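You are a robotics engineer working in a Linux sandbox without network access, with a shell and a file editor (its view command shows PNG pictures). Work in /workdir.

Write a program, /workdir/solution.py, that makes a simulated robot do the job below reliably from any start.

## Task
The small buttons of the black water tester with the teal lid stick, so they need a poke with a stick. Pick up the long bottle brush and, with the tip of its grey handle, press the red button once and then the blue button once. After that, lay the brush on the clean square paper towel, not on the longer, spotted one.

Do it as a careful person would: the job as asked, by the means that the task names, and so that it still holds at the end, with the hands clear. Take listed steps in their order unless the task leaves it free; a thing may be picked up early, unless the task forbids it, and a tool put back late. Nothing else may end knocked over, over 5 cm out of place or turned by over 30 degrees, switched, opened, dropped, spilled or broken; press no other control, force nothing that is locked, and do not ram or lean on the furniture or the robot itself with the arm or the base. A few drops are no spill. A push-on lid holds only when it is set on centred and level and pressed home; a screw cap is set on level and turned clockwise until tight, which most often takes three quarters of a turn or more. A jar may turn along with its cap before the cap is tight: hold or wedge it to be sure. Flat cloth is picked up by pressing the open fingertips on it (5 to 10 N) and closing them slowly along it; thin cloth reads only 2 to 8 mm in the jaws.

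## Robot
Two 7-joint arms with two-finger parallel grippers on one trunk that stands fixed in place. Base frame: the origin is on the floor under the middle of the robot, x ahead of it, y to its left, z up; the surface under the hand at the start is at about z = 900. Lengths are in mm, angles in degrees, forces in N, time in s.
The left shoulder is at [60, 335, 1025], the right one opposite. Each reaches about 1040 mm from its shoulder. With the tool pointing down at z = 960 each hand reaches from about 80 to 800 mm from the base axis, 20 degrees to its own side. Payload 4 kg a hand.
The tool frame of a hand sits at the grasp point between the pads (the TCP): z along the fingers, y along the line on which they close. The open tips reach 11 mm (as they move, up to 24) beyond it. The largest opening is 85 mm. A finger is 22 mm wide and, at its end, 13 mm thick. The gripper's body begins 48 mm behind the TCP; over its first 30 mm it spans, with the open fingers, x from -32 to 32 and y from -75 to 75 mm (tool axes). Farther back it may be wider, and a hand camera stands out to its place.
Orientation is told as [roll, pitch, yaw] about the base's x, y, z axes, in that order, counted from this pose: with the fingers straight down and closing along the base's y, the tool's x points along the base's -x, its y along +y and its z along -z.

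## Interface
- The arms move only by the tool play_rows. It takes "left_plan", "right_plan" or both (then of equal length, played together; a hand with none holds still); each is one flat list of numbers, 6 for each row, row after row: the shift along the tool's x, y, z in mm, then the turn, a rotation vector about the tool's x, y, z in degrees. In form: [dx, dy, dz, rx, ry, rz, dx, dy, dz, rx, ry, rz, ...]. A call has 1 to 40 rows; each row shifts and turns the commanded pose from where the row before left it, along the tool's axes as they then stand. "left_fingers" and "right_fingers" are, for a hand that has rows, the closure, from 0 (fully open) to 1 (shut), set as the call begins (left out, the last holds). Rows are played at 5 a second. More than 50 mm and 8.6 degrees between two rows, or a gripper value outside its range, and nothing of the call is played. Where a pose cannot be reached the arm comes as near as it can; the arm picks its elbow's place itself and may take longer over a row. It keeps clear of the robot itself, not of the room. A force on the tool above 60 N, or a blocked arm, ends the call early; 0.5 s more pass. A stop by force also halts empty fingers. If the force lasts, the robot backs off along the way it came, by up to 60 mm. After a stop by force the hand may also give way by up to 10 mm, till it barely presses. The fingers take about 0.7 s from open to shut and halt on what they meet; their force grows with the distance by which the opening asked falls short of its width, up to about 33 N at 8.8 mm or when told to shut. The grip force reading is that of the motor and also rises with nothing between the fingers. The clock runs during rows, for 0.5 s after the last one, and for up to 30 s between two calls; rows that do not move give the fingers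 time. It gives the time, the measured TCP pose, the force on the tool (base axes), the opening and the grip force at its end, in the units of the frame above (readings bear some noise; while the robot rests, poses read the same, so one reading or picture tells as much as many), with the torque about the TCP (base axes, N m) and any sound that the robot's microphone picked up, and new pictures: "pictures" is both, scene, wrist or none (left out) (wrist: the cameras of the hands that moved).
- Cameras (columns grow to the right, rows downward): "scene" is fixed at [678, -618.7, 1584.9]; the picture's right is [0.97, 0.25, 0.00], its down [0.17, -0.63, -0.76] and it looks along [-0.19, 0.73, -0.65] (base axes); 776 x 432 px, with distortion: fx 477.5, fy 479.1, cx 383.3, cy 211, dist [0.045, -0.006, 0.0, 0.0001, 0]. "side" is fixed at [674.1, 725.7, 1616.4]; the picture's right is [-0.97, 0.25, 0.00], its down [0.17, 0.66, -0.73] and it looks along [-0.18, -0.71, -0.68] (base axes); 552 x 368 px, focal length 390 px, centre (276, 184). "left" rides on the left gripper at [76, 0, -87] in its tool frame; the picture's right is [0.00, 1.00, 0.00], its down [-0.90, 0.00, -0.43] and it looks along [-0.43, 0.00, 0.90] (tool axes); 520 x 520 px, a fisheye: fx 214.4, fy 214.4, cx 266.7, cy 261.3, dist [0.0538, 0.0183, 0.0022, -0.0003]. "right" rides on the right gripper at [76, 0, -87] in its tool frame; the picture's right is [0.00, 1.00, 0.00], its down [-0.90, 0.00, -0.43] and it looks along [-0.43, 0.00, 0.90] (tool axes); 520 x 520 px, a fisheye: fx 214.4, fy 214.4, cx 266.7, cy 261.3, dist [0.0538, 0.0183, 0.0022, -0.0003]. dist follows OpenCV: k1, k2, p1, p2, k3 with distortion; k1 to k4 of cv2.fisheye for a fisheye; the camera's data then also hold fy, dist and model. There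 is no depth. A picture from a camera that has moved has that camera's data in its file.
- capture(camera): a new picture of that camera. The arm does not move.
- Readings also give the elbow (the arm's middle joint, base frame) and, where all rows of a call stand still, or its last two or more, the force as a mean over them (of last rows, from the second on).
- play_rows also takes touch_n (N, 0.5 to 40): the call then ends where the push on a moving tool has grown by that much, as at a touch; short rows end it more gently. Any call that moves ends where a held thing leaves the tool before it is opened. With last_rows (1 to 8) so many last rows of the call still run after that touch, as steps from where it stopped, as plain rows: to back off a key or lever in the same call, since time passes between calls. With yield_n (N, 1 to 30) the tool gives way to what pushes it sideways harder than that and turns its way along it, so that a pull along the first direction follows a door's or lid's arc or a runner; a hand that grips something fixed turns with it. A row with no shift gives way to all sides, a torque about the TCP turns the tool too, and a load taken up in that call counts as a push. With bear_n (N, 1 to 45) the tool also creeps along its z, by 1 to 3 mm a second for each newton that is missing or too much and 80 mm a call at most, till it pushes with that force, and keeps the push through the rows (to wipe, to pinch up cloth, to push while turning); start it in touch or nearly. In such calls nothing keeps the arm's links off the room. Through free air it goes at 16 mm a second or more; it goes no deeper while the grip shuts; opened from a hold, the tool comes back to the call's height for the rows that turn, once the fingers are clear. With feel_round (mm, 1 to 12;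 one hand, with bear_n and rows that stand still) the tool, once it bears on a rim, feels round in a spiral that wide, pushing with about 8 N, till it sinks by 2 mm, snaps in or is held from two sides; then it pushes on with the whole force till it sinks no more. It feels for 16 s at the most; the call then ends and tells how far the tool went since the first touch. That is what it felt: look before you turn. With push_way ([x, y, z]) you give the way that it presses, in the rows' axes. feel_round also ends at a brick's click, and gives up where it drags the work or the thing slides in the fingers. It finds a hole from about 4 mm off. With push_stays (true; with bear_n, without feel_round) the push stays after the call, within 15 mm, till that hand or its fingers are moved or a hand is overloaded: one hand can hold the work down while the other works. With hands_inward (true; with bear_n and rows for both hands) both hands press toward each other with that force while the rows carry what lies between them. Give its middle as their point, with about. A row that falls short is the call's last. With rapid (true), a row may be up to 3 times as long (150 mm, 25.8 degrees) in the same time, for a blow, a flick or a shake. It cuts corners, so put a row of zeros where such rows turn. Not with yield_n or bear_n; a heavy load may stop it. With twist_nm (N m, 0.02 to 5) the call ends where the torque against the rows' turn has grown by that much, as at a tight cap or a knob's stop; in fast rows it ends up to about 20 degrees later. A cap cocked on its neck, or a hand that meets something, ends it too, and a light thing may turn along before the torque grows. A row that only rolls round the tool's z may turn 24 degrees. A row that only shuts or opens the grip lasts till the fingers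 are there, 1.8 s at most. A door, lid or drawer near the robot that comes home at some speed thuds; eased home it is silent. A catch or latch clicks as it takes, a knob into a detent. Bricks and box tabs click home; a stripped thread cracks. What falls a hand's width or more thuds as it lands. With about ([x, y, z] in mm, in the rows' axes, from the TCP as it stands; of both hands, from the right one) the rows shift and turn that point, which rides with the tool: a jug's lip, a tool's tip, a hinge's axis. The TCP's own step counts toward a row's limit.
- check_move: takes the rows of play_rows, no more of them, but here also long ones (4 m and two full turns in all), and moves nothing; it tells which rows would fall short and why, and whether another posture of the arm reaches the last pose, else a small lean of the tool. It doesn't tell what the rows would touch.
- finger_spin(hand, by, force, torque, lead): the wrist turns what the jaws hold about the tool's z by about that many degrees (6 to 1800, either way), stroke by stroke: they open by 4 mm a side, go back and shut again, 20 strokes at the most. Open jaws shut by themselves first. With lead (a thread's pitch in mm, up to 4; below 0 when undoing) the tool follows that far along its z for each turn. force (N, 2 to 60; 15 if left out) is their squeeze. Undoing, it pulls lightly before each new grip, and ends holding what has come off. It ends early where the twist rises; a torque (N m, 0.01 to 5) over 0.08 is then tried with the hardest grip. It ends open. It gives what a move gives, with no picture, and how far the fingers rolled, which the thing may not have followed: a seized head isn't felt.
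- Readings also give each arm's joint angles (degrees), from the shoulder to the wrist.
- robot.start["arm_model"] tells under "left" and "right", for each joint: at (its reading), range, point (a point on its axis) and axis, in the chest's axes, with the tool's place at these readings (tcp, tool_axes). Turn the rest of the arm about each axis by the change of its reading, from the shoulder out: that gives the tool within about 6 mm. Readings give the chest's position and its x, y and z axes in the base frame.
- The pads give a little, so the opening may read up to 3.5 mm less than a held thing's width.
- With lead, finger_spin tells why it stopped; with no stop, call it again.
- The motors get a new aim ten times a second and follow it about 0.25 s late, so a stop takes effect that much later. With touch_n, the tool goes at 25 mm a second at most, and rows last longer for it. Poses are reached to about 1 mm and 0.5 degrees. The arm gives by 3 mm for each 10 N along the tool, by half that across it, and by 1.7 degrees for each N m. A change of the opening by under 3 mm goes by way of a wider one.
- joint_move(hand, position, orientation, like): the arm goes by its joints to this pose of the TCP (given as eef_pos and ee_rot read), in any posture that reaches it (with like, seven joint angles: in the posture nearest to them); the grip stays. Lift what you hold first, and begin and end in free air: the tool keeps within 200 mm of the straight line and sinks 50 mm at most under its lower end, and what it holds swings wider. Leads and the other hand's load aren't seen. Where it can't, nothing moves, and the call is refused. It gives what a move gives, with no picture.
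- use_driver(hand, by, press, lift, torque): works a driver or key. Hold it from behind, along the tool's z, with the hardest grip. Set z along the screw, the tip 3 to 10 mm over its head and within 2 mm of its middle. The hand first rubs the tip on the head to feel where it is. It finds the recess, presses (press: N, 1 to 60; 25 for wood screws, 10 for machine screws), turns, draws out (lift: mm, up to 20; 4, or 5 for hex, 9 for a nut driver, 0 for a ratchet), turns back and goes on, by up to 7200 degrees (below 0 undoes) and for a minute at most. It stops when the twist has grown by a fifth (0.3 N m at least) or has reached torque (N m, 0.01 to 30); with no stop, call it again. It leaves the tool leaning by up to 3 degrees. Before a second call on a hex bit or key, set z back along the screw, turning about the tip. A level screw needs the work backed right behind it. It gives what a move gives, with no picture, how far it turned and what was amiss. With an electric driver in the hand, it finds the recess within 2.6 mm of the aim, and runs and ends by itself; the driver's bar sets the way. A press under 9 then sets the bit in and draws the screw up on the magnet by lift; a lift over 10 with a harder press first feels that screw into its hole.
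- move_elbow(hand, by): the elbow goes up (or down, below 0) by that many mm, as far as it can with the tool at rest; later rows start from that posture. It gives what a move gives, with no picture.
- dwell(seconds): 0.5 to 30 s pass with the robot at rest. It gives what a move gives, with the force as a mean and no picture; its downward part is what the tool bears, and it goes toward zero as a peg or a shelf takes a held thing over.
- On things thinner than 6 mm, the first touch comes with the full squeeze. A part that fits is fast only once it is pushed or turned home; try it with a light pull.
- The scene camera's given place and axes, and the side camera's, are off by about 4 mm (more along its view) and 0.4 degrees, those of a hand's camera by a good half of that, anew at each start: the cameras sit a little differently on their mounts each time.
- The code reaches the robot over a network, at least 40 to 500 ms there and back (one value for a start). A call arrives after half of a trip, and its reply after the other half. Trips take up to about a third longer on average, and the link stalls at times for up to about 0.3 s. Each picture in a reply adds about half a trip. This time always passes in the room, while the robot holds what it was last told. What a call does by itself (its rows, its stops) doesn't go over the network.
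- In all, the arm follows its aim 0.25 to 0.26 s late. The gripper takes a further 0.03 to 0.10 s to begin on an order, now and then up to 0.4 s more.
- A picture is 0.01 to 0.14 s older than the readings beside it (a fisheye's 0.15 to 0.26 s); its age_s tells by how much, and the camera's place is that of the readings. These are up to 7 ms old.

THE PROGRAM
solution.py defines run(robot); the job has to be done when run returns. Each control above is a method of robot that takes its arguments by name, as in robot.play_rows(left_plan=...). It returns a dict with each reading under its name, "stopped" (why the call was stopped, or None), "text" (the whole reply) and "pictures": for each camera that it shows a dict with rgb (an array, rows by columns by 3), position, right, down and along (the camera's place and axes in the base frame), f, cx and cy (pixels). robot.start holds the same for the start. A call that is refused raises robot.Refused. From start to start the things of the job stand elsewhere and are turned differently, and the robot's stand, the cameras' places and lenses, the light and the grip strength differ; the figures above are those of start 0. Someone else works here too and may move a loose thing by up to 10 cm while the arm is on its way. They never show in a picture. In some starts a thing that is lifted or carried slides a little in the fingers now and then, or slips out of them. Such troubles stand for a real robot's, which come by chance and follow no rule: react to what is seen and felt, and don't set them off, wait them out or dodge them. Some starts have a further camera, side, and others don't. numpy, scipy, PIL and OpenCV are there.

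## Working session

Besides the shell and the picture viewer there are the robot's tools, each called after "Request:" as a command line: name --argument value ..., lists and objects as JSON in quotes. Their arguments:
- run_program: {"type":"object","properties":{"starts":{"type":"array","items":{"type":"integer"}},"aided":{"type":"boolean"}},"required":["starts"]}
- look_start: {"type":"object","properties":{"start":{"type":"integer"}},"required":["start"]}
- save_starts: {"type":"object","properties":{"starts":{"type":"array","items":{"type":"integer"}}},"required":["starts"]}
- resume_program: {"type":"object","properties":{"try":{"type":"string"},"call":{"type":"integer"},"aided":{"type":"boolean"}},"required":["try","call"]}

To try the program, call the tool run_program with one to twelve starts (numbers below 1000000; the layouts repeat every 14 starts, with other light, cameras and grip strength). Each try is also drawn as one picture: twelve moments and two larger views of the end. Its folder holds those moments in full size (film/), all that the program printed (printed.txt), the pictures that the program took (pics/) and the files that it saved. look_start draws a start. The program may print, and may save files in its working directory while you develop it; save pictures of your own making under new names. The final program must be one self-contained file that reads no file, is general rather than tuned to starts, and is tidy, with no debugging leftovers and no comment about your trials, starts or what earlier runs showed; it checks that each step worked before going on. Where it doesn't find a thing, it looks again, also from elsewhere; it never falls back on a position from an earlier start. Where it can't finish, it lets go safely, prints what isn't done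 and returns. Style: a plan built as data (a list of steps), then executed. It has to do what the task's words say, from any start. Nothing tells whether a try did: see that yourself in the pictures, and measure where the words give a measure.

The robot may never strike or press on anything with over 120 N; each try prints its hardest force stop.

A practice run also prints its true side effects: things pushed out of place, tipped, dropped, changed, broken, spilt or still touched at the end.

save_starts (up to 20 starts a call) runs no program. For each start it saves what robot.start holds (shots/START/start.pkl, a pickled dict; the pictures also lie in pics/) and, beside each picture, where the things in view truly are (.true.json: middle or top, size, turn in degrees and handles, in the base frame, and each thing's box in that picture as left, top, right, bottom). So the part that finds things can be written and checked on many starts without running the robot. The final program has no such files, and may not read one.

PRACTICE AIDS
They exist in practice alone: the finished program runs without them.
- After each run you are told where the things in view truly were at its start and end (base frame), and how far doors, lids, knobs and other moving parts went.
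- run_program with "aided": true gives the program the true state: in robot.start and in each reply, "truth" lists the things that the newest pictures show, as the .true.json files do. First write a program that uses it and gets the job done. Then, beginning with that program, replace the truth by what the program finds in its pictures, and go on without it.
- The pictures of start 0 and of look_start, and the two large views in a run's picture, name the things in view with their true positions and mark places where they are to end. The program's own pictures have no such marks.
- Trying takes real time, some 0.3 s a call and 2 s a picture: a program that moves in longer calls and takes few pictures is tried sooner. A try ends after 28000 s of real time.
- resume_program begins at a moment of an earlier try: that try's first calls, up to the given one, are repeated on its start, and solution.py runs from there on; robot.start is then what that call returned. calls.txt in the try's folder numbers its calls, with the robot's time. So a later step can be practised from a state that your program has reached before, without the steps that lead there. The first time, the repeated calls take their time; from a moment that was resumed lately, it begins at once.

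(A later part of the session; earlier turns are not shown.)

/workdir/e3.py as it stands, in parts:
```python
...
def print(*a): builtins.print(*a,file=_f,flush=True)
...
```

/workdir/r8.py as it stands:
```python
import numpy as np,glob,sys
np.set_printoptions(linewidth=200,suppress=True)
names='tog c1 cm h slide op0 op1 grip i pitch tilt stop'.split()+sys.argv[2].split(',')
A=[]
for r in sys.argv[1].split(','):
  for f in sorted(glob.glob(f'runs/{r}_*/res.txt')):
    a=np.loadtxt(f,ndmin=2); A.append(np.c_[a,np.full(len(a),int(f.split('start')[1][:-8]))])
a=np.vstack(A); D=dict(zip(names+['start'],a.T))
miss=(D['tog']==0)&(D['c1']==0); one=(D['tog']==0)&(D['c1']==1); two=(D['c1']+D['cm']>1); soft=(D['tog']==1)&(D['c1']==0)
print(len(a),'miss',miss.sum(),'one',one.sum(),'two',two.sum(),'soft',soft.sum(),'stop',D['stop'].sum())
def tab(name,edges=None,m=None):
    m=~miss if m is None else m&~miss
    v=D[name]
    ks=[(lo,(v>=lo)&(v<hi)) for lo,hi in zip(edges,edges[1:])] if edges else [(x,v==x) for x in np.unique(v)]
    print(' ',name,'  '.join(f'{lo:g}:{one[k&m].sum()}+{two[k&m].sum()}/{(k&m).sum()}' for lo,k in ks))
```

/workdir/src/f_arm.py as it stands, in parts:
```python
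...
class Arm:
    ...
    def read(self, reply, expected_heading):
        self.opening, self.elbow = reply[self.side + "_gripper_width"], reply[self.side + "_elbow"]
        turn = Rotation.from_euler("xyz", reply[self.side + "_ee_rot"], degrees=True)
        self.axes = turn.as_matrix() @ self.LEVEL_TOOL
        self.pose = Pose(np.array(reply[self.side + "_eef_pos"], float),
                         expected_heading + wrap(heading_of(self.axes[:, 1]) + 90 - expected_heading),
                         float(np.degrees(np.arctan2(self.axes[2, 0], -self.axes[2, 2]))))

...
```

```bash
cd /workdir && cat solution.py
```

```text
"""Press the water tester's red and blue buttons with the bottle brush, then lay it on the clean towel.

The left hand holds the brush by its handle, with the hand camera on the bristles' side. The
right hand serves as a movable camera, and fetches the brush where the left cannot reach it.
Lengths are in mm, angles in degrees, forces in N; places are in the base frame.
"""
from collections.abc import Callable
from contextlib import suppress
from dataclasses import dataclass, replace
from functools import cached_property
from itertools import product

import cv2
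import numpy as np
from scipy import ndimage
from scipy.spatial.transform import Rotation

UP = np.array([0.0, 0.0, 1.0])
COUNTER_Z = 900.0
WORK_AREA = ((240.0, 1000.0), (-480.0, 720.0))

# The brush, measured along its axis from the tip of the handle.
HANDLE_PROFILE = ((0, 3, 8, 15, 35, 55, 82, 110), (0, 6.5, 9.7, 11.2, 12, 12, 10.6, 7.5))
HANDLE_FLATNESS = 0.91
HANDLE_LENGTH = 110.0
WIRE_END = 200.0
BRUSH_LENGTH = 330.0
BRISTLE_RADIUS = 30.0
GRIP_AT = 68.0
REST_TIP_HEIGHT = 8.7
REST_SLOPE = 4.8

# The tester and the towel.
BUTTON_HEIGHT = 69.0
BUTTON_MIDDLE = 2.5
RED_TO_BLUE = 43.0
RED_TO_GREEN = 50.0
RED_TO_LID = (76.0, 83.0, 42.0)
RED_TO_DISPLAY = 78.0
TOWEL_SIDE = 220.0

# The robot. The light strip on an open finger ends at STRIP_END of the tool frame; a handle
# that is gripped on the counter lies GRIP_DEPTH beyond the TCP.
SHOULDER = (60.0, 335.0, 1025.0)
SHOULDER_TO_WRIST = 711.0
WRIST_TO_TCP = 309.5
ARM_RADIUS = 85.0
FULL_OPENING = 85.0
STRIP_END = (11.0, 47.4, -26.5)
GRIP_DEPTH = 13.2

# The motions. A stroke is aimed well past the button, since the arm gives.
RELEASE_OPENING = 47.0
HOVER = 130.0
STROKE = 28.0
RELEASE_STROKE = 42.0
CARRY_Z = 1005.0
CLEAR_Z = 1110.0
LOWEST_ELBOW_Z = 1050.0
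ATTEMPTS = 12


class Setback(Exception):
    """A step did not work; it may do so after a fresh look and a fresh grip."""


def unit(vector):
    return vector / np.linalg.norm(vector, axis=-1, keepdims=True)


def wrap(angle):
    return (angle + 180.0) % 360.0 - 180.0


def direction(heading, slope=0.0):
    """Unit vector(s) with this compass heading that rise by slope."""
    heading, slope = np.broadcast_arrays(np.radians(heading), np.radians(slope))
    return np.stack([np.cos(heading) * np.cos(slope), np.sin(heading) * np.cos(slope), np.sin(slope)], -1)


def heading_of(vector):
    return float(np.degrees(np.arctan2(vector[1], vector[0])))


def ramp(value, zero, one):
    return np.clip((value - zero) / (one - zero), 0.0, 1.0)


def steps(reach, step):
    return np.arange(-reach, reach + step / 2, step)


def plane(area, z, step):
    """Grid of points at height z; rows run along x, columns along y."""
    x, y = np.meshgrid(np.arange(*area[0], step), np.arange(*area[1], step), indexing="ij")
    return np.stack([x, y, np.full_like(x, z)], -1)


def around(point, reach):
    return (point[0] - reach, point[0] + reach), (point[1] - reach, point[1] + reach)


def peak(score, places):
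    """The place with the highest score, and that score."""
    cell = np.unravel_index(np.argmax(score), score.shape)
    return places[cell], float(score[cell])


@dataclass
class Spot:
    """A level frame of reference: the top of the red button, or the middle of the towel."""
    origin: np.ndarray
    heading: float
    score: float = 0.0

    def at(self, offset):
        """The place(s) that lie so far ahead, to the left and up."""
        return self.origin + np.asarray(offset) @ np.array([direction(self.heading), direction(self.heading + 90), UP])


# ---------------------------------------------------------------- pictures

def blur(image, sigma):
    return cv2.GaussianBlur(image, (0, 0), sigma)


def gradient_spread(image, sigma):
    """Strength of the local gradients along their weakest and their strongest direction."""
    dx, dy = (cv2.Sobel(image, cv2.CV_32F, *order) / 8 for order in ((1, 0), (0, 1)))
    xx, xy, yy = (blur(part, sigma) for part in (dx * dx, dx * dy, dy * dy))
    mean, swing = (xx + yy) / 2, np.hypot((xx - yy) / 2, xy)
    return np.sqrt(np.maximum(mean - swing, 0.0)), np.sqrt(mean + swing)


class View:
    """One picture with its camera; the fingers' opening and points along the arms tell what is hidden."""

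    CAMERA_IN_TOOL = np.array([76.0, 0.0, -87.0])
    CAMERA_AXES_IN_TOOL = np.array([[0.0, 1.0, 0.0], [-0.903, 0.0, -0.429], [-0.429, 0.0, 0.903]])

    def __init__(self, picture, opening=None, mount_offset=(0.0, 0.0, 0.0), arm_points=()):
        self.rgb = np.ascontiguousarray(picture["rgb"], np.uint8)
        self.axes = np.array([picture[name] for name in ("right", "down", "along")], float)
        self.tool_axes = self.axes.T @ self.CAMERA_AXES_IN_TOOL
        self.position = picture["position"] + self.tool_axes @ mount_offset
        self.focal = np.array([picture["f"], picture.get("fy", picture["f"])], float)
        self.centre = np.array([picture["cx"], picture["cy"]], float)
        self.fisheye = picture.get("model") == "fisheye"
        self.dist = np.array(picture.get("dist", np.zeros(5)), float)
        self.opening, self.arm_points = opening, arm_points

    def _bend(self, radius):
        """Lens model: distance from the picture's centre for an angle (fisheye) or its tangent."""
        k, square = self.dist, radius * radius
        terms = k[:4] if self.fisheye else (k[0], k[1], k[4])
        return radius * np.polyval([*terms[::-1], 1.0], square)

    def project(self, points):
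        local = (np.asarray(points) - self.position) @ self.axes.T
        off_axis = np.hypot(local[..., 0], local[..., 1]) + 1e-9
        angle = np.arctan2(off_axis, local[..., 2])
        radius = self._bend(np.minimum(angle, 1.6) if self.fisheye else np.tan(np.minimum(angle, 1.1)))
        return self.centre + self.focal * local[..., :2] * (radius / off_axis)[..., None]

    def _rays(self, pixels):
        """Unit rays through these pixels, in the camera's axes."""
        offset = (np.asarray(pixels, float) - self.centre) / self.focal
        radius = np.linalg.norm(offset, axis=-1, keepdims=True) + 1e-9
        table = np.linspace(0.0, 1.7, 400)
        angle = np.interp(radius, self._bend(table), table if self.fisheye else np.arctan(table))
        return np.concatenate([offset / radius * np.sin(angle), np.cos(angle)], -1)

    def pixel_size(self, point):
        return float(np.linalg.norm(point - self.position) / self.focal[0])

    def sample(self, image, points):
        """Values of an image of this view at a two-dimensional array of points; 0 outside it."""
        pixels = self.project(points).astype(np.float32)
        return cv2.remap(image, pixels[..., 0], pixels[..., 1], cv2.INTER_LINEAR)

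    @cached_property
    def clear(self):
        """1 where the picture shows the room rather than the lens rim or the robot."""
        clear = np.ones(self.rgb.shape[:2], np.float32)
        for point in self.arm_points:
            cv2.circle(clear, self.project(point).astype(int).tolist(), int(ARM_RADIUS / self.pixel_size(point)), 0, -1)
        if self.opening is not None:
            rows, columns = np.indices(clear.shape)
            rays = self._rays(np.stack([columns, rows], -1)) @ self.CAMERA_AXES_IN_TOOL
            reach = rays / np.maximum(-rays[..., :1], 1e-3)
            near, far = (self.CAMERA_IN_TOOL + reach * (self.CAMERA_IN_TOOL[0] - x) for x in (12.0, -12.0))
            beside = (np.abs(far[..., 1]) > self.opening / 2 - 2.0) & (np.abs(near[..., 1]) < 80.0)
            fingers = beside & (near[..., 2] < 22.0 - 1.2 * (np.abs(near[..., 1]) - self.opening / 2 - 18.0).clip(0))
            lens = np.hypot(columns - self.centre[0], rows - self.centre[1]) < 0.49 * len(clear)
            clear *= lens & ~fingers & (near[..., 2] > -46.0)
        return clear

    @cached_property
    def tones(self):
        """Log brightness, blueness and greenness; their differences do not depend on the light."""
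        red, green, blue = cv2.split(np.log(self.rgb.astype(np.float32) + 8.0))
        return cv2.merge([(red + green + blue) / 3, blue - red, green - (red + blue) / 2])

    @cached_property
    def speckle(self):
        """Log strength of the texture that runs all ways; straight edges and shading have none."""
        return np.log(gradient_spread(self.tones[..., 0], 1.3)[0] + 0.001)

    @cached_property
    def contrast(self):
        """Brightness, blueness, greenness and speckle of each pixel against the counter near it."""
        cues = np.dstack([blur(self.tones, 1.0), self.speckle])
        points = plane(((380.0, 850.0), (-250.0, 500.0)), COUNTER_Z, 10.0)
        seen = self.sample(cues, points)[self.sample(self.clear, points) > 0.99]
        usual = np.median(seen if len(seen) else cues.reshape(-1, 4), axis=0)
        weight = (np.abs(cues - usual) < (0.35, 0.1, 0.05, 0.8)).all(-1) * self.clear
        total, share = (cv2.blur(cv2.blur(part, (45, 45)), (45, 45))
                        for part in ((cues - usual) * weight[..., None], weight))
        return cues - usual - total / (share[..., None] + 0.01)

    @cached_property
    def grey(self):
        """0 to 1: neither coloured, black nor white."""
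        bright, blue, green, _ = cv2.split(self.contrast)
        return (ramp(bright, -1.0, -0.7) * ramp(bright, 0.5, 0.3)
                * ramp(np.abs(blue - 0.08), 0.3, 0.15) * ramp(np.abs(green), 0.1, 0.05)).astype(np.float32)

    @cached_property
    def handle_like(self):
        """0 to 1: smooth, about as bright as the counter and a little bluer."""
        bright, blue, green, speckle = cv2.split(self.contrast)
        grey = (ramp(bright, -0.9, -0.65) * ramp(bright, 0.36, 0.24)
                * ramp(blue, 0.3, 0.22) * ramp(np.abs(green), 0.09, 0.06))
        bluer, smoother = ramp(blue, 0.005, 0.04), ramp(speckle, -0.15, -0.7)
        return (self.clear * grey * (bluer + smoother + 2 * bluer * smoother) / 4).astype(np.float32)

    @cached_property
    def bare(self):
        """0 to 1: looks like the counter, a soft shadow on it or white paper."""
        bright, blue, green, _ = cv2.split(blur(self.contrast, 1.0))
        colourless = ramp(np.abs(blue), 0.1, 0.05) + ramp(bright, 0.15, 0.3) * ramp(np.abs(blue), 0.22, 0.15)
        return (self.clear * ramp(bright, -0.6, -0.35) * np.minimum(colourless, 1.0)
                * ramp(np.abs(green), 0.06, 0.035)).astype(np.float32)

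    @cached_property
    def paper(self):
        """0 to 1: white, even in a shadow, and smooth."""
        bright, blue, green, speckle = cv2.split(self.contrast)
        white = ramp(bright, -0.1, 0.08) * ramp(np.abs(blue), 0.25, 0.18) * ramp(np.abs(green), 0.08, 0.05)
        return (self.clear * white * ramp(speckle, -0.3, -0.9)).astype(np.float32)


def mount_offset(view):
    """How far a hand camera sits from its nominal place, told by the light strips on the open fingers."""
    strip = blur(np.pad(np.ones((48, 20), np.float32), ((0, 12), (10, 10))), 2.0)
    ends = []
    for side in (-1, 1):
        y, z = np.meshgrid(side * STRIP_END[1] + steps(14.0, 0.25), STRIP_END[2] + np.arange(22.0, -13.0, -0.25))
        from_camera = np.dstack([np.full_like(y, STRIP_END[0]), y, z]) - view.CAMERA_IN_TOOL
        image = view.sample(view.tones, view.position + from_camera @ view.tool_axes.T)[..., 0]
        end, match = peak(cv2.matchTemplate(image, strip, cv2.TM_CCOEFF_NORMED), from_camera[48:, 20:])
        if match < 0.8:
            return np.zeros(3)
        ends.append(end)
    scale = 2 * STRIP_END[1] / (ends[1][1] - ends[0][1])
    return (STRIP_END[0], 0.0, STRIP_END[2]) - scale * np.mean(ends, 0) - view.CAMERA_IN_TOOL


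# ---------------------------------------------------------------- finding the brush

@dataclass
class Brush:
    """The handle's tip, the unit axis from there to the bristles, and how well a picture fitted."""
    tip: np.ndarray
    axis: np.ndarray
    score: float = 0.0

    def at(self, length):
        return self.tip + length * self.axis

    @property
    def heading(self):
        return heading_of(self.axis)

    @property
    def middle(self):
        return self.at(BRUSH_LENGTH / 2)


def lying(point, length, heading):
    """A brush at rest on the counter with the part at this length over the point."""
    axis = direction(heading, REST_SLOPE)
    tip = point - length * axis
    return Brush(np.array([tip[0], tip[1], COUNTER_Z + REST_TIP_HEIGHT]), axis)


def outline_pieces(flatness):
    """Short pieces of the handle's outline as (length, offset) points, just inside and outside."""
    inner, outer = [], []
    for side in (-1, 1):
        for start in np.arange(12.0, 100.0, 16.0):
            length = np.linspace(start + 1, start + 15, 6)
            radius = flatness * np.interp(length, *HANDLE_PROFILE)
            inner.append(np.c_[length, side * (radius - 1.8)])
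            outer.append(np.c_[length, side * (radius + 1.8)])
        angle = np.radians(np.linspace(8, 65, 6))
        rim = np.c_[-np.cos(angle), side * flatness * np.sin(angle)]
        inner.append((10.0, 0.0) + 8.0 * rim)
        outer.append((10.0, 0.0) + 12.0 * rim)
        offset = side * flatness * np.linspace(3.5, 6.5, 6)
        inner.append(np.c_[np.full(6, HANDLE_LENGTH - 3), offset])
        outer.append(np.c_[np.full(6, HANDLE_LENGTH + 3), offset])
    return np.array([inner, outer])


def lattice(lengths, offsets):
    return np.stack(np.meshgrid(lengths, offsets, indexing="ij"), -1)


TOP_OUTLINE, SIDE_OUTLINE = outline_pieces(1.0), outline_pieces(HANDLE_FLATNESS)
WIRE = lattice(np.linspace(HANDLE_LENGTH + 6, WIRE_END - 4, 32), (-6.0, -1.3, 0.0, 1.3, 6.0))
CORE = lattice(np.linspace(18, 100, 12), (-5.0, 0.0, 5.0))
FLANKS = lattice(np.linspace(18, 100, 12), (-21.0, -16.0, 16.0, 21.0))
BESIDE_FINGERS = lattice(np.r_[np.linspace(4, 49, 12), np.linspace(88, 106, 8)], (-3.0, 0.0, 3.0))

# How much each piece of the outline counts: six along the side, then the tip, then the wire's end.
LYING_WEIGHTS = np.tile([1.0, 1.0, 1.0, 1.0, 1.0, 1.0, 1.5, 4.5], 2) / 24
HELD_WEIGHTS = np.tile([1.0, 1.0, 0.5, 0.0, 0.5, 1.0, 2.0, 2.0], 2) / 16
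TONE_WEIGHTS = np.array([1.0, 2.0, 2.0], np.float32)


class Guesses:
    """Many guesses at the brush's pose, rated together against one view."""

    def __init__(self, view, tips, axes):
        self.view, self.tips, self.axes = view, tips, axes
        self.across = unit(np.cross(axes, tips - view.position))

    def read(self, image, marks):
        """Image values at (length, offset) marks, offsets being taken across the line of sight."""
        flat = marks.reshape(-1, 2)
        points = self.tips[:, None] + flat[:, :1] * self.axes[:, None] + flat[:, 1:] * self.across[:, None]
        return self.view.sample(image, points).reshape(len(points), *marks.shape[:-1], -1)

    def edges(self, outline):
        """0 to 1 for each piece of the outline."""
        inner, outer = np.moveaxis(self.read(self.view.tones, outline).mean(3), 1, 0)
        seen = self.read(self.view.clear, outline[1, :, 3])[..., 0]
< truncated lines 349-648 >
....heading = neutral + wrap(grip.heading - neutral) + extra_turn
            if abs(grip.heading - neutral) < 210.0 and self.reaches(grip):
                return grip
        return None

    @property
    def grips_handle(self):
        return 13.0 < self.opening < 30.0

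    @property
    def brush(self):
        """Where the held brush is now."""
        return Brush(self.pose.position + self.axes @ self.held.tip, self.axes @ self.held.axis)

    def hold(self, brush):
        """Note how the brush sits in the hand; the pads keep it in the plane between them."""
        in_plane = self.axes * (1.0, 0.0, 1.0)
        self.held = Brush((brush.tip - self.pose.position) @ in_plane, unit(brush.axis @ in_plane))

    def posing(self, length, point, heading, slope):
        """The pose that puts the held brush's part at this length on the point."""
        lean = np.degrees(np.arctan2(-self.held.axis[2], self.held.axis[0]))
        pose = Pose(point, heading, slope - lean)
        return replace(pose, position=point - pose.axes @ self.held.at(length))


def grip_pose(brush, near_heading, tilt):
    """The pose that takes a lying brush's handle between the fingertips, leaning toward the bristles."""
    pose = Pose(brush.at(GRIP_AT), near_heading + wrap(brush.heading - near_heading), -tilt)
    return pose.backed(GRIP_DEPTH / np.cos(np.radians(tilt)))


def carry_pose(place, heading, pitch):
    """The pose that carries the brush's middle over a place, clear of what stands on the counter."""
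    position = place - (BRUSH_LENGTH / 2 - GRIP_AT) * direction(heading)
    return Pose(np.array([position[0], position[1], CARRY_Z]), heading, pitch)


# ---------------------------------------------------------------- the job

# Pairs of poses (left, right) from which the hand cameras search the counter, tried in turn.
LOOKOUTS = [[Pose(np.array(position), heading, pitch) for position, heading, pitch in pair] for pair in (
    (((370.0, 200.0, 1170.0), 0.0, 30.0), ((370.0, -200.0, 1170.0), 15.0, 30.0)),
    (((450.0, 430.0, 1190.0), -25.0, 30.0), ((440.0, 0.0, 1170.0), 10.0, 25.0)),
    (((440.0, 60.0, 1170.0), -10.0, 35.0), ((400.0, -380.0, 1190.0), 30.0, 25.0)),
)]

# Leaning toward the bristles, the hand stays above the tester when the brush is upright.
WORKING_TILTS = (16.0, 24.0, 8.0, 30.0)
FETCHING_TILTS = (16.0, 0.0, 30.0, -15.0, -30.0)

# Places and headings in the tester's frame. The brush is stood up pointing past the tester, so
# that it would not fall on the buttons.
BUTTONS = {"red": (0.0, 0.0, 0.0), "blue": (0.0, RED_TO_BLUE, 0.0)}
OPEN_COUNTER = (-265.0, 15.0, -BUTTON_HEIGHT)
HANDOVER = (-320.0, 0.0, -BUTTON_HEIGHT)
TIP_STANDS = (-255.0, 160.0, -30.0)
TIP_PASSES = (-110.0, 60.0, 35.0)
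CAMERA_WATCHES = (-100.0, -145.0, 85.0)
STAND_HEADING = -55.0
PRESS_HEADING = -42.0
WATCH_HEADING = 48.0

# The brush leans a little as it pokes, since a tip that lands flat may make a button chatter.
PRESS_SLOPE = 83.0


class Job:
    """What is known of the room, and the actions that the plan's steps are made of."""

    def __init__(self, robot):
        self.robot = robot
        self.left, self.right = self.arms = [Arm(self.call, side, robot.start) for side in ("left", "right")]
        self.brush = self.tester = self.towel = None
        self.clicks, self.done = 0, set()

    def call(self, control, **arguments):
        """Use one of the robot's controls, take in its readings, and see that a held brush is still there."""
        reply = getattr(self.robot, control)(**arguments)
        self.clicks += (reply.get("heard") or "").count("click")
        if "left_eef_pos" in reply:
            for arm in self.arms:
                arm.read(reply, arm.pose.heading)
        for arm in self.arms:
            if arm.held is not None and not arm.grips_handle:
                arm.held = None
                raise Setback("the brush slipped out of the fingers")
        return reply

    def look(self):
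        """A view from each camera: left hand, right hand, then the fixed ones."""
        fixed = [name for name in self.robot.start["pictures"] if name not in ("left", "right")]
        points = np.vstack([arm.points for arm in self.arms])
        return ([arm.look() for arm in self.arms]
                + [View(self.call("capture", camera=name)["pictures"][name], arm_points=points) for name in fixed])

    def views_from_lookouts(self):
        """The pictures taken so far, after each further pair of lookouts."""
        views = []
        for poses in LOOKOUTS:
            inward = [arm.outward * (arm.pose.position - pose.position)[1] for arm, pose in zip(self.arms, poses)]
            for index in np.argsort(inward):
                self.arms[index].unwind_to(poses[index])
            views += self.look()
            yield views

    def survey(self):
        """Find the tester, the clean towel and the brush."""
        for views in self.views_from_lookouts():
            tester, towel, self.brush = find_tester(views), find_towel(views), spot_brush(views)
            self.tester, self.towel = tester or self.tester, towel or self.towel
            if tester and towel and self.brush.score > 1.15:
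                return
        seen = {"tester": self.tester, "clean towel": self.towel, "brush": self.brush.score > 0.5}
        if not all(seen.values()):
            raise Setback("cannot find the " + " and the ".join(name for name in seen if not seen[name]))

    def take_brush(self):
        """Pick the brush up with the left hand, and bring it over the open counter."""
        self.right.park()
        grip = self.left.grip_for(self.brush, WORKING_TILTS)
        if grip is None:
            self.fetch_brush()
            self.survey()
            self.right.park()
            grip = self.left.grip_for(self.brush, WORKING_TILTS)
        if grip is None:
            raise Setback("the left hand cannot reach the brush")
        self.pick_up(self.left, grip)
        self.left.move(carry_pose(self.tester.at(OPEN_COUNTER), grip.heading, grip.pitch), self.ready(), pace=30.0)

    def fetch_brush(self):
        """With any grip that reaches it, lay the brush crosswise between the robot and the tester."""
        place = self.tester.at(HANDOVER) * (1.0, 0.0, 1.0)
        for index in np.argsort([np.linalg.norm(self.brush.middle - arm.shoulder) for arm in self.arms]):
            arm, other = self.arms[index], self.arms[1 - index]
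            other.park()
            arm.unwind_to(LOOKOUTS[0][index])
            grip = arm.grip_for(self.brush, FETCHING_TILTS)
            if grip is not None:
                self.pick_up(arm, grip)
                heading = -70.0 * arm.outward
                arm.move(carry_pose(place, grip.heading, grip.pitch), carry_pose(place, heading, grip.pitch), pace=30.0)
                self.set_down(arm, place, heading)
                return
        raise Setback("the brush is out of reach")

    def track_brush(self, arm, tolerance):
        """See with a hand's camera that the brush still lies where it did, and refine its pose."""
        seen = fit_lying(arm.look(), self.brush)
        shift = seen.at(GRIP_AT) - self.brush.at(GRIP_AT)
        moved = np.abs([shift @ direction(self.brush.heading + turn) for turn in (0.0, 90.0)])
        if seen.score < 0.5 or np.any(moved > tolerance):
            raise Setback("the brush is not where it was seen")
        self.brush = seen

    def pick_up(self, arm, grip):
        """Close in on the handle, looking again at each stage; grip it and lift it."""
        arm.move(grip.backed(HOVER))
        self.track_brush(arm, (35.0, 16.0))
        grip = grip_pose(self.brush, grip.heading, -grip.pitch)
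        arm.move(grip.backed(55.0), pace=20.0, opening=63.0)
        self.track_brush(arm, (16.0, 7.0))
        grip = grip_pose(self.brush, grip.heading, -grip.pitch)
        if arm.feel(grip, 15.0, 6.0) > 6.0:
            raise Setback("something is in the way of the fingers")
        self.track_brush(arm, (24.0, 7.0))
        arm.set_opening(0.0)
        if not arm.grips_handle:
            raise Setback("the fingers missed the handle")
        arm.hold(self.brush)
        arm.move(arm.pose.raised(30.0), pace=12.0)

    def set_down(self, arm, place, heading):
        """Lower the brush, with its middle over a place, till it touches; let go and withdraw."""
        rest = arm.posing(0.0, lying(place, BRUSH_LENGTH / 2, heading).tip, heading, REST_SLOPE)
        arm.move(rest.raised(35.0), pace=25.0)
        arm.feel(rest.raised(-5.0), 2.5, 3.0)
        arm.held = None
        arm.withdraw()

    def ready(self):
        """The left hand's pose over the open counter, with the bristles turned away from the tester."""
        return carry_pose(self.tester.at(OPEN_COUNTER), self.tester.heading + STAND_HEADING, 0.0)

    def pointing(self, offset, heading=PRESS_HEADING):
        """The left hand's pose with the brush stood up and its tip at this place of the tester."""
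        pose = self.left.posing(0.0, self.tester.at(offset), self.tester.heading + heading, PRESS_SLOPE)
        if not 35.0 < pose.pitch < 86.0:
            raise Setback("the brush has turned too far in the fingers")
        return pose

    def face_tester(self):
        """Turn the brush upright over the open counter, locate the buttons from close by and go toward them."""
        self.left.move(self.pointing(TIP_STANDS, STAND_HEADING))
        for height in (0.0, 30.0):
            watching = Pose(self.tester.at(CAMERA_WATCHES), self.tester.heading + WATCH_HEADING, 73.0)
            self.right.move(watching.raised(height))
            seen = find_tester([self.right.look()], around(self.tester.origin, 200.0))
            if seen:
                self.tester = seen
                self.left.move(self.pointing(TIP_PASSES))
                return
        raise Setback("the buttons are not where they were seen")

    def aim(self, button, height):
        """Bring the tip to this height over a button; gives the right hand's view of it there."""
        place = np.add(BUTTONS[button], height * UP)
        for slack in (2.0, 2.5, 3.0, 4.0, 6.0):
            self.left.move(self.pointing(place), pace=25.0)
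            view = self.right.look()
            seen = fit_held(view, self.left.brush, self.left.axes[:, 1])
            if seen.score < 0.6:
                raise Setback("the handle is not seen over the button")
            self.left.hold(seen)
            miss = self.left.brush.tip - self.tester.at(place)
            if np.linalg.norm(miss * (1.0, 1.0, 2.0)) < slack + height / 5:
                return view
        raise Setback("the tip does not stay over the button")

    def press(self, button):
        """One brisk stroke from close by, repeated only if nothing clicked and the display stayed the same."""
        clicks = self.clicks
        try:
            text = display_text(self.aim(button, 30.0), self.tester)
            for _ in range(3):
                self.aim(button, 1.0)
                if self.clicks == clicks:
                    self.left.jab(-STROKE)
                self.left.jab(RELEASE_STROKE)
                if np.count_nonzero(display_text(self.right.look(), self.tester) ^ text) > 60:
                    self.done.add(button)
                    return
                if self.clicks > clicks:
                    print(f"The {button} button clicked, but the display did not change.")
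                    return
            raise Setback(f"the {button} button does not respond")
        finally:
            if self.clicks > clicks:
                self.done.add(button)

    def lay_on_towel(self):
        """Lay the brush along the towel's diagonal, as it is longer than the towel's side."""
        if self.left.brush.axis[2] > 0.7:
            self.left.move(self.pointing(TIP_PASSES), self.pointing(TIP_STANDS, STAND_HEADING))
        for _ in range(3):
            self.left.move(carry_pose(self.towel.origin, self.towel.heading - 45.0, 0.0))
            self.right.move(Pose(self.towel.origin + (-140.0, -290.0, 200.0), 60.0, 55.0))
            towel = find_towel([self.right.look()], around(self.towel.origin, 320.0))
            if towel is None:
                raise Setback("the clean towel is not where it was seen")
            moved, self.towel = np.linalg.norm(towel.origin - self.towel.origin), towel
            if moved < 20.0:
                break
        self.set_down(self.left, self.towel.origin, self.towel.heading - 45.0)

    def check_towel(self):
        """With the hands clear, see that the brush lies on the towel."""
        area = around(self.towel.origin, 300.0)
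        for views in self.views_from_lookouts():
            brush, towel = spot_brush(views, area), find_towel(views, area) or self.towel
            if brush.score > 0.4 and np.linalg.norm((brush.middle - towel.origin)[:2]) < 45.0:
                self.done.add("towel")
                return
        raise Setback("the brush is not on the towel")

    def let_go(self):
        """Put the brush, if it is still held, on the open counter, and withdraw both hands."""
        with suppress(Setback, self.robot.Refused):
            if self.left.held is not None:
                self.right.park()
                self.left.move(self.left.pose.raised(20.0), self.ready())
        for arm in self.arms:
            with suppress(Setback, self.robot.Refused):
                if arm.held is not None:
                    self.set_down(arm, arm.brush.middle, arm.pose.heading)
            with suppress(Setback, self.robot.Refused):
                if arm.held is None:
                    arm.withdraw()


# ---------------------------------------------------------------- the plan

@dataclass
class Step:
    """An action, and the goal for whose sake it is done; once that is reached, the step is skipped."""
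    goal: str
    action: Callable
    arguments: tuple = ()


GOALS = {"red": "press the red button",
         "blue": "press the blue button",
         "towel": "lay the brush on the clean towel"}

PLAN = [
    Step("towel", Job.survey),
    Step("towel", Job.take_brush),
    Step("blue", Job.face_tester),
    Step("red", Job.press, ("red",)),
    Step("blue", Job.press, ("blue",)),
    Step("towel", Job.lay_on_towel),
    Step("towel", Job.check_towel),
]


def run(robot):
    job = Job(robot)
    for _ in range(ATTEMPTS):
        try:
            for step in PLAN:
                if step.goal not in job.done:
                    step.action(job, *step.arguments)
            print("Done: both buttons are pressed and the brush lies on the clean towel.")
            if job.clicks > len(BUTTONS):
                print("There were more clicks than buttons: one may have been pressed twice.")
            return
        except (Setback, robot.Refused) as setback:
            print(f"Setback: {setback}.")
            job.let_go()
    print("Not done: " + "; ".join(text for goal, text in GOALS.items() if goal not in job.done) + ".")
```

```bash
cd /workdir && sed -n 345,650p solution.py
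```

```text
    def edges(self, outline):
        """0 to 1 for each piece of the outline."""
        inner, outer = np.moveaxis(self.read(self.view.tones, outline).mean(3), 1, 0)
        seen = self.read(self.view.clear, outline[1, :, 3])[..., 0]
        return seen * np.tanh(np.linalg.norm((inner - outer) * TONE_WEIGHTS, axis=-1) / 0.2)

    def wire(self):
        """0 to 1: a thin line that differs from both its sides."""
        profile = self.read(self.view.tones, WIRE).reshape(len(self.tips), 4, -1, 5, 3).mean(2) * TONE_WEIGHTS
        left, right = (np.linalg.norm(profile[:, :, 1:4] - profile[:, :, [side]], axis=-1) for side in (0, 4))
        seen = self.read(self.view.clear, WIRE[4::8, 2])[..., 0]
        return (seen * np.tanh(np.minimum(left, right).mean(-1) / 0.15)).mean(1)

    def body(self):
        """Up to 1: handle-like inside the outline and not beside it."""
        core, flanks = (self.read(self.view.handle_like, marks).mean((1, 2, 3)) for marks in (CORE, FLANKS))
        return core - flanks

    def best(self, scores, tolerance=1e-6):
        """The mean of the guesses that score within about tolerance of the top."""
        weights = np.exp((scores - scores.max()) / tolerance)
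        return Brush(np.average(self.tips, 0, weights), unit(weights @ self.axes), float(scores.max()))


def fit_lying(view, brush):
    """The best fitting pose on the counter near a guess; of two that fit alike, the nearer one."""
    for grid in ((steps(40.0, 4.0), steps(15.0, 3.0), steps(8.0, 2.0)),
                 (steps(3.0, 1.0), steps(2.0, 1.0), steps(1.5, 0.5))):
        along, aside, turned = (part.ravel() for part in np.meshgrid(*grid))
        axes = direction(brush.heading + turned, REST_SLOPE)
        grips = (brush.at(GRIP_AT) + along[:, None] * direction(brush.heading)
                 + aside[:, None] * direction(brush.heading + 90))
        guesses = Guesses(view, grips - GRIP_AT * axes, axes)
        outline = guesses.edges(TOP_OUTLINE) @ LYING_WEIGHTS
        brush = guesses.best(0.6 * outline + 0.2 * guesses.body() + 0.2 * guesses.wire() - np.abs(along) / 500)
    return brush


def fit_held(view, brush, closing_axis):
    """The best fitting pose near a guess, for a brush that can only slide and turn between the pads."""
    for *grid, tolerance in ((steps(24.0, 3.0), steps(10.5, 1.5), steps(18.0, 2.0), 1e-6),
                             (steps(5.0, 0.5), steps(2.5, 0.5), steps(2.0, 0.5), 0.02)):
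        along, aside, turned = (part.reshape(-1, 1) for part in np.meshgrid(*grid))
        across = np.cross(closing_axis, brush.axis)
        axes = np.cos(np.radians(turned)) * brush.axis + np.sin(np.radians(turned)) * across
        guesses = Guesses(view, brush.at(GRIP_AT) + along * brush.axis + aside * across - GRIP_AT * axes, axes)
        grey = guesses.read(view.grey, BESIDE_FINGERS).mean((1, 2, 3))
        shape = 0.75 * guesses.edges(SIDE_OUTLINE) @ HELD_WEIGHTS + 0.25 * guesses.wire()
        brush = guesses.best(grey * shape, tolerance)
    return brush


def bristle_map(view, area):
    """0 to 1 on a 2 mm grid: colourless, and coarser than the counter in all directions."""
    points = plane(area, COUNTER_Z + BRISTLE_RADIUS, 2.0)
    seen = view.sample(view.clear, points) > 0.99
    weakest, strongest = gradient_spread(blur(view.sample(view.tones, points)[..., 0], 1.1), 3.0)
    coarse = np.log(weakest + 0.0005)
    filled = np.where(seen, coarse, np.median(coarse[seen]) if seen.any() else 0.0)
    usual = cv2.resize(ndimage.percentile_filter(filled[::6, ::6], 40, 15), coarse.shape[::-1])
    bright, blue, green, _ = cv2.split(np.abs(blur(view.sample(view.contrast, points), 2.5)))
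    colourless = ramp(bright, 0.55, 0.4) * ramp(blue, 0.1, 0.06) * ramp(green, 0.05, 0.03)
    return seen * colourless * ramp(coarse - usual, 0.2, 0.7) * ramp(weakest / (strongest + 1e-6), 0.3, 0.5)


def merged_maps(views, area):
    """How handle-like, bristle-like and bare the area looks from above, on a 4 mm grid."""
    low, high = (plane(area, COUNTER_Z + height, 4.0) for height in (13.0, BRISTLE_RADIUS))
    totals = sum(np.dstack([view.sample(view.handle_like, low), bristle_map(view, area)[::2, ::2],
                            view.sample(view.bare, low)]) for view in views)
    counts = sum(np.dstack([view.sample(view.clear, points) for points in (low, high, low)]) for view in views)
    return (totals / np.maximum(counts, 1.0)).astype(np.float32)


def band_mean(image, first, last, inner, outer):
    """For a handle's tip at each cell of a 4 mm grid: the mean between two lengths and two offsets."""
    offset = np.abs(steps(40.0, 4.0))[None]
    across = (offset >= inner) & (offset <= outer)
    bands = cv2.blur(cv2.filter2D(image, -1, across / across.sum()), (1, (last - first) // 4))
    return np.roll(bands, -((first + last) // 8), axis=0)


def turned_maps(maps, area, headings):
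    """For each heading: places on a 4 mm grid whose rows run that way, and the maps' values there."""
    corner, size = np.min(area, 1), np.ptp(area, 1)
    grid = plane(around((0.0, 0.0), np.linalg.norm(size) / 2), 0.0, 4.0)
    for heading in headings:
        places = Spot(np.append(corner + size / 2, COUNTER_Z), heading).at(grid)
        cells = ((places[..., :2] - corner) / 4.0).astype(np.float32)
        yield heading, places, cv2.remap(maps, cells[..., 1], cells[..., 0], cv2.INTER_LINEAR)


def spot_brush(views, area=WORK_AREA):
    """The pose with most of a handle, on bare ground, and of bristles in line with it."""
    found = []
    for heading, tips, maps in turned_maps(merged_maps(views, area), area, np.arange(-180.0, 180.0, 5.0)):
        handle, bristles, bare = cv2.split(maps)
        bar = (band_mean(handle, 10, 100, 0, 6) - 1.5 * band_mean(handle, 10, 100, 18, 30)).clip(0)
        tuft = (band_mean(bristles, 205, 315, 0, 22) - band_mean(bristles, 120, 190, 0, 22) / 2).clip(0)
        tip, score = peak((bar + 0.3 * tuft + 3 * bar * tuft) * band_mean(bare, 0, 180, 18, 38) ** 2, tips)
        found.append(replace(lying(tip, 0.0, heading), score=score))
    return max(found, key=lambda brush: brush.score)


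# ---------------------------------------------------------------- finding the tester and the towel

def colour_shares(view, points):
    """How red, blue, green and teal these points look, each from 0 to 1."""
    _, blue, green, _ = cv2.split(view.sample(view.contrast, points))
    return view.sample(view.clear, points) * np.array([ramp(blue, -0.1, -0.3) * ramp(green, -0.06, -0.16),
                                                       ramp(blue, 0.35, 0.55) * ramp(green, 0.14, 0.08),
                                                       ramp(green, 0.08, 0.22) * ramp(blue, 0.55, 0.4),
                                                       ramp(green, 0.06, 0.13) * ramp(blue, 0.35, 0.5)])


def button_sized_blobs(share, points):
    """Middles of the patches of one colour on a 1 mm grid."""
    mask = cv2.morphologyEx(np.uint8(share > 0.5), cv2.MORPH_CLOSE, np.ones((5, 5), np.uint8))
    mask = cv2.morphologyEx(mask, cv2.MORPH_OPEN, np.ones((11, 11), np.uint8))
    hulls = [cv2.moments(cv2.convexHull(outline))
             for outline in cv2.findContours(mask, cv2.RETR_EXTERNAL, cv2.CHAIN_APPROX_SIMPLE)[0]]
    return [points[round(hull["m01"] / hull["m00"]), round(hull["m10"] / hull["m00"])]
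            for hull in hulls if 250.0 < hull["m00"] < 1600.0]


def button_rows(view, area):
    """Places where a blue, a red and a green button stand in a row, spaced as on the tester."""
    points = plane(area, COUNTER_Z + BUTTON_HEIGHT - BUTTON_MIDDLE, 1.0)
    for blobs in product(*(button_sized_blobs(share, points) for share in colour_shares(view, points)[:3])):
        heading = heading_of(blobs[1] - blobs[2]) - 90
        reds = np.array(blobs) - np.outer((0.0, RED_TO_BLUE, -RED_TO_GREEN), direction(heading + 90))
        if np.linalg.norm(reds - reds.mean(0), axis=1).max() < 4.0:
            yield Spot(reds.mean(0) + BUTTON_MIDDLE * UP, heading, view.pixel_size(reds[0]) ** -2)


def find_tester(views, area=WORK_AREA):
    """The row of buttons with a teal lid behind it, as the mean over the views; None if unseen."""
    lid = plane(around(RED_TO_LID, 24.0), RED_TO_LID[2], 4.0)
    rows = [row for view in views for row in button_rows(view, area)
            if any(colour_shares(other, row.at(lid))[3].mean() > 0.25 for other in views)]
    if not rows:
        return None
    best = max(rows, key=lambda row: row.score)
    rows = [row for row in rows if np.linalg.norm(row.origin - best.origin) < 30.0]
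    weights = [row.score for row in rows]
    return Spot(np.average([row.origin for row in rows], 0, weights),
                heading_of(np.average([direction(row.heading) for row in rows], 0, weights)))


def display_text(view, tester):
    """Where the tester's display is lit, on a 1 mm grid."""
    aside, height = np.meshgrid(np.arange(-66.0, 22.0), np.arange(2.0, 30.0))
    display = tester.at(np.dstack([np.full_like(aside, RED_TO_DISPLAY), aside, height]))
    bright, blue, _, _ = cv2.split(view.sample(view.contrast, display))
    return (bright > -0.2) & (blue > 0.2)


def find_towel(views, area=WORK_AREA):
    """The square of unspotted paper that ends on all four sides; None if unseen."""
    points = plane(area, COUNTER_Z, 4.0)
    seen = sum(view.sample(view.clear, points) for view in views)
    paper = sum(view.sample(view.paper, points) for view in views) / np.maximum(seen, 1.0)
    side, found = round(TOWEL_SIDE / 4), []
    for heading, places, share in turned_maps(paper, area, steps(45.0, 3.0)):
        margins = [np.roll(cv2.blur(share, size), way * (side // 2 + 5), axis)
                   for axis, size in enumerate(((side, 7), (7, side))) for way in (-1, 1)]
        middle, score = peak(cv2.blur(share, (side, side)) - np.max(margins, 0), places)
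        found.append(Spot(middle, heading, score))
    towel = max(found, key=lambda spot: spot.score)
    return towel if towel.score > 0.6 else None


# ---------------------------------------------------------------- the arms

STILL = [0.0] * 6


@dataclass
class Pose:
    """The TCP's place, the heading of the camera's side, and how far the fingers rise toward it."""
    position: np.ndarray
    heading: float
    pitch: float

    @property
    def axes(self):
        turn = Rotation.from_euler("ZY", [self.heading, -self.pitch], degrees=True)
        return turn.as_matrix() @ np.diag([1.0, -1.0, -1.0])

    def backed(self, distance):
        return replace(self, position=self.position - distance * self.axes[:, 2])

    def raised(self, height):
        return replace(self, position=self.position + height * UP)


class Arm:
    """One arm. Its heading is counted on past 180, so that it tells how the wrist is wound."""

    LEVEL_TOOL = np.diag([-1.0, 1.0, -1.0])

    def __init__(self, call, side, start):
        self.call, self.side, self.held = call, side, None
        self.outward = 1.0 if side == "left" else -1.0
        self.shoulder = np.multiply(SHOULDER, (1.0, self.outward, 1.0))
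        self.read(start, -180.0 * self.outward)
        self.mount_offset = mount_offset(View(start["pictures"][side]))

    def read(self, reply, expected_heading):
        self.opening, self.elbow = reply[self.side + "_gripper_width"], reply[self.side + "_elbow"]
        turn = Rotation.from_euler("xyz", reply[self.side + "_ee_rot"], degrees=True)
        self.axes = turn.as_matrix() @ self.LEVEL_TOOL
        self.pose = Pose(np.array(reply[self.side + "_eef_pos"], float),
                         expected_heading + wrap(heading_of(self.axes[:, 1]) + 90 - expected_heading),
                         float(np.degrees(np.arctan2(self.axes[2, 0], -self.axes[2, 2]))))

    @property
    def points(self):
        """Points along the arm, from the shoulder to the TCP."""
        joints = [self.shoulder, self.elbow, self.pose.backed(WRIST_TO_TCP).position, self.pose.position]
        return np.linspace(joints[:-1], joints[1:], 10).reshape(-1, 3)

    def look(self):
        return View(self.call("capture", camera=self.side)["pictures"][self.side], self.opening, self.mount_offset)

    def rows_through(self, goals, pace, turn=7.5):
        """Rows of at most pace mm and turn degrees that lead from here through the goals."""
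        position, axes, start, rows = self.pose.position, self.axes, self.pose, []
        for goal in goals:
            shift = goal.position - start.position
            swing, tilt = goal.heading - start.heading, goal.pitch - start.pitch
            count = int(max(np.linalg.norm(shift) / pace, np.hypot(swing, tilt) / turn)) + 1
            for part in np.arange(1, count + 1) / count:
                pose = Pose(start.position + part * shift, start.heading + part * swing, start.pitch + part * tilt)
                rotation = Rotation.from_matrix(axes.T @ pose.axes).as_rotvec(degrees=True)
                rows.append([*(pose.position - position) @ axes, *rotation])
                position, axes = pose.position, pose.axes
            start = goal
        return rows

    def play(self, rows, opening=None, **options):
        """Play rows, 20 a call; False if they were stopped."""
        if opening is not None:
            options[self.side + "_fingers"] = 1.0 - opening / FULL_OPENING
        for first in range(0, len(rows), 20):
            plan = np.ravel(rows[first:first + 20]).tolist()
            if self.call("play_rows", **{self.side + "_plan": plan}, **options)["stopped"]:
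                return False
        return True

    def move(self, *goals, pace=40.0, opening=None):
        """Go through the goals in free air and come to rest, with the elbow well above the counter."""
        played = self.play(self.rows_through(goals, pace) + [STILL], opening)
        if not played or np.linalg.norm(self.pose.position - goals[-1].position) > 12.0:
            raise Setback(f"the {self.side} arm did not get to its goal")
        if self.elbow[2] < LOWEST_ELBOW_Z:
            self.call("move_elbow", hand=self.side, by=LOWEST_ELBOW_Z + 80.0 - self.elbow[2])

    def feel(self, goal, pace, force):
        """Go toward the goal till the tool touches something; gives the distance that is left."""
        self.play(self.rows_through([goal], pace), touch_n=force)
        return np.linalg.norm(self.pose.position - goal.position)

    def jab(self, rise):
        """Go straight up, or down, in a single row."""
        self.play([[*rise * self.axes[2], 0.0, 0.0, 0.0], STILL, STILL])

    def park(self):
        self.move(Pose(np.array([330.0, 20.0 + 500.0 * self.outward, 1200.0]), -45.0 * self.outward, 45.0))

    def set_opening(self, opening):
        self.play([STILL] * 5, opening)

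    def unwind_to(self, pose):
        """Go to a pose by the joints, into the posture with the elbow up and the wrist unwound."""
        orientation = Rotation.from_matrix(pose.axes @ self.LEVEL_TOOL).as_euler("xyz", degrees=True)
        reply = self.call("joint_move", hand=self.side, position=pose.position.tolist(),
                          orientation=orientation.tolist(), like=[19, -7, 0, 96, 0, 71, -9])
        self.read(reply, pose.heading)
        self.move(pose, opening=FULL_OPENING)

    def withdraw(self):
        """Open an empty hand and take it up and toward the shoulder."""
        if self.opening < RELEASE_OPENING - 5.0:
            self.set_opening(RELEASE_OPENING)
        height = max(CLEAR_Z - self.pose.position[2], 0.0)
        way = UP + 0.5 * unit((self.shoulder - self.pose.position) * (1.0, 1.0, 0.0))
        self.play(self.rows_through([self.pose.raised(height / 4),
                                     replace(self.pose, position=self.pose.position + height * way)], 30.0))

    def reaches(self, grip):
        """Whether a grip and the way to it are in reach, with some room to lift."""
        wrists = [grip.backed(WRIST_TO_TCP).raised(70.0), grip.backed(WRIST_TO_TCP + HOVER)]
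        if max(np.linalg.norm(wrist.position - self.shoulder) for wrist in wrists) > SHOULDER_TO_WRIST:
            return False
        plan = np.ravel(self.rows_through([grip.backed(HOVER + 15.0), grip], 100.0, 25.0)).tolist()
        return "every row is in reach" in self.call("check_move", **{self.side + "_plan": plan})["text"]

    def grip_for(self, brush, tilts):
        """A pose with one of these tilts for gripping the lying brush that this arm reaches, or None."""
        for extra_turn, tilt in product((0.0, 360.0, -360.0), tilts):
            grip = grip_pose(brush, brush.heading, tilt)
            neutral = heading_of(grip.backed(WRIST_TO_TCP).position - self.shoulder) + 10.0 * self.outward
            grip.heading = neutral + wrap(grip.heading - neutral) + extra_turn
            if abs(grip.heading - neutral) < 210.0 and self.reaches(grip):
                return grip
```

```bash
cd /workdir && cat x13.py; cat > r13.py <<'E'
exec(open('r8.py').read())
for n,e in (('start',None),('q6',[-120,-60,-30,-15,-8,0,8,15,30,60,120]),('ez',[900,1050,1100,1150,1200,1250,1300,1500]),('h0',None),('h',[-3,0,1,2,3,4,6,10]),('rot',[-10,-3,-1,0,1,3,10]),('pitch',[30,50,60,65,70,75,80,86]),('dq3',[-100,-10,-5,-2,0,2,5,10,100]),('dq5',[-100,-20,-10,-5,-2,0,2,5,10,20,100]),('op0',[13,17,18,19,20,21,22,30]),('F',[0,5,10,15,20,30,40,60,100]),('i',[0,1,2,3,4,6,10,30])):
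    try: tab(n,e)
    except Exception as x: print(n,x)
E
python r13.py 052 rot,F,dz,ez,q5,q6,q6b,dq3,dq5,h0
```

```text
N=220
def run(robot):
    global PRESS_SLOPE
    job=Job(robot); out=[]; L=job.left; grip=0; known=False; rng=np.random.default_rng(int(abs(robot.start['right_eef_pos'][0]*1e2)))
    lit=lambda v:int(display_text(v,job.tester).sum()>60)
    last={}
    call0=job.call
    def call(c,**a):
        r=call0(c,**a); last['r']=r
        if 'left_eef_pos' in r: last['q']=np.array(r['left_joint angles'])
        return r
    job.call=call
    for a in job.arms: a.call=call
    def tr():
        t=last['r']['truth']; t=t['things'] if isinstance(t,dict) else t
        return [x for x in t if x['name']=='bottle brush'][0]
    while len(out)<N and grip<40:
        grip+=1
        try:
            if known: L.move(L.pose.raised(40.),opening=85.)
            else: job.survey()
            known=False; PRESS_SLOPE=83.
            job.take_brush(); job.face_tester(); s0=lit(job.aim('red',30.))
            for i in range(14):
                if i%4==3: job.call('move_elbow',hand='left',by=float(rng.uniform(1130,1400)-L.elbow[2]))
                L.move(job.pointing((0,0,30.)),pace=25.); c0=job.clicks
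                h0=rng.choice([1.,2.5]); L.move(job.pointing((0,0,h0)),pace=25.)
                t=tr(); h=t['handles'][0][2]-55-969; z0=L.pose.position[2]; cm=job.clicks-c0; q0=last['q']; op=L.opening; pitch=L.pose.pitch; ez=L.elbow[2]
                if i==0: z00=z0-h
                __import__('time').sleep(0.7)
                L.jab(-STROKE); F=last['r']['left_force'][2]; c1=job.clicks-c0-cm; q1=last['q']; dz=z0-L.pose.position[2]
                L.jab(RELEASE_STROKE); v=job.right.look(); s1=lit(v); t1=tr()
                out.append((s1!=s0,c1,cm,h,(z0-h)-(L.pose.position[2]-(t1['handles'][0][2]-55-969)),op,L.opening,grip,i,pitch,t['tilt'],0,t['tilt']-t1['tilt'],F,dz,ez,q0[4],q0[5],q1[5],q1[2]-q0[2],q1[4]-q0[4],h0)); s0=s1
                seen=fit_held(v,L.brush,L.axes[:,1])
                if seen.score<.6: break
                L.hold(seen)
                if z00-(z0-h)>10 or L.pose.pitch>77 or len(out)>=N: break
            L.move(job.pointing(TIP_PASSES),job.pointing(TIP_STANDS,STAND_HEADING))
            job.right.park(); L.move(job.ready()); m=L.brush.middle; hd=L.pose.heading
            job.set_down(L,m,hd); job.brush=lying(m,BRUSH_LENGTH/2,hd); known=True
        except (Setback,robot.Refused) as e: print(str(e)[:25],end='; '); job.let_go()
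        np.savetxt('res.txt',out,'%.1f')
    print(len(out),grip)
1076 miss 0 one 3 two 0 soft 0 stop 0.0
  start 108:0+0/220  206:0+0/220  303:0+0/220  304:0+0/220  317:3+0/196
  q6 -120:0+0/307  -60:0+0/99  -30:0+0/37  -15:0+0/34  -8:0+0/33  0:2+0/33  8:1+0/22  15:0+0/27  30:0+0/222  60:0+0/262
  ez 900:0+0/0  1050:0+0/0  1100:0+0/58  1150:0+0/134  1200:0+0/150  1250:2+0/179  1300:1+0/555
  h0 1:3+0/540  2.5:0+0/536
  h -3:1+0/96  0:1+0/214  1:1+0/278  2:0+0/273  3:0+0/155  4:0+0/58  6:0+0/2
  rot -10:0+0/5  -3:0+0/37  -1:1+0/67  0:1+0/260  1:1+0/615  3:0+0/92
  pitch 30:0+0/0  50:0+0/0  60:1+0/183  65:2+0/302  70:0+0/338  75:0+0/244  80:0+0/9
  dq3 -100:1+0/7  -10:2+0/47  -5:0+0/80  -2:0+0/789  0:0+0/134  2:0+0/16  5:0+0/3  10:0+0/0
  dq5 -100:0+0/0  -20:0+0/0  -10:0+0/39  -5:0+0/880  -2:1+0/22  0:0+0/34  2:0+0/54  5:2+0/47  10:0+0/0  20:0+0/0
  op0 13:0+0/12  17:2+0/636  18:0+0/6  19:0+0/0  20:0+0/13  21:0+0/16  22:1+0/393
  F 0:0+0/0  5:0+0/0  10:0+0/20  15:0+0/671  20:3+0/385  30:0+0/0  40:0+0/0  60:0+0/0
  i 0:1+0/137  1:2+0/137  2:0+0/134  3:0+0/133  4:0+0/250  6:0+0/222  10:0+0/63
```

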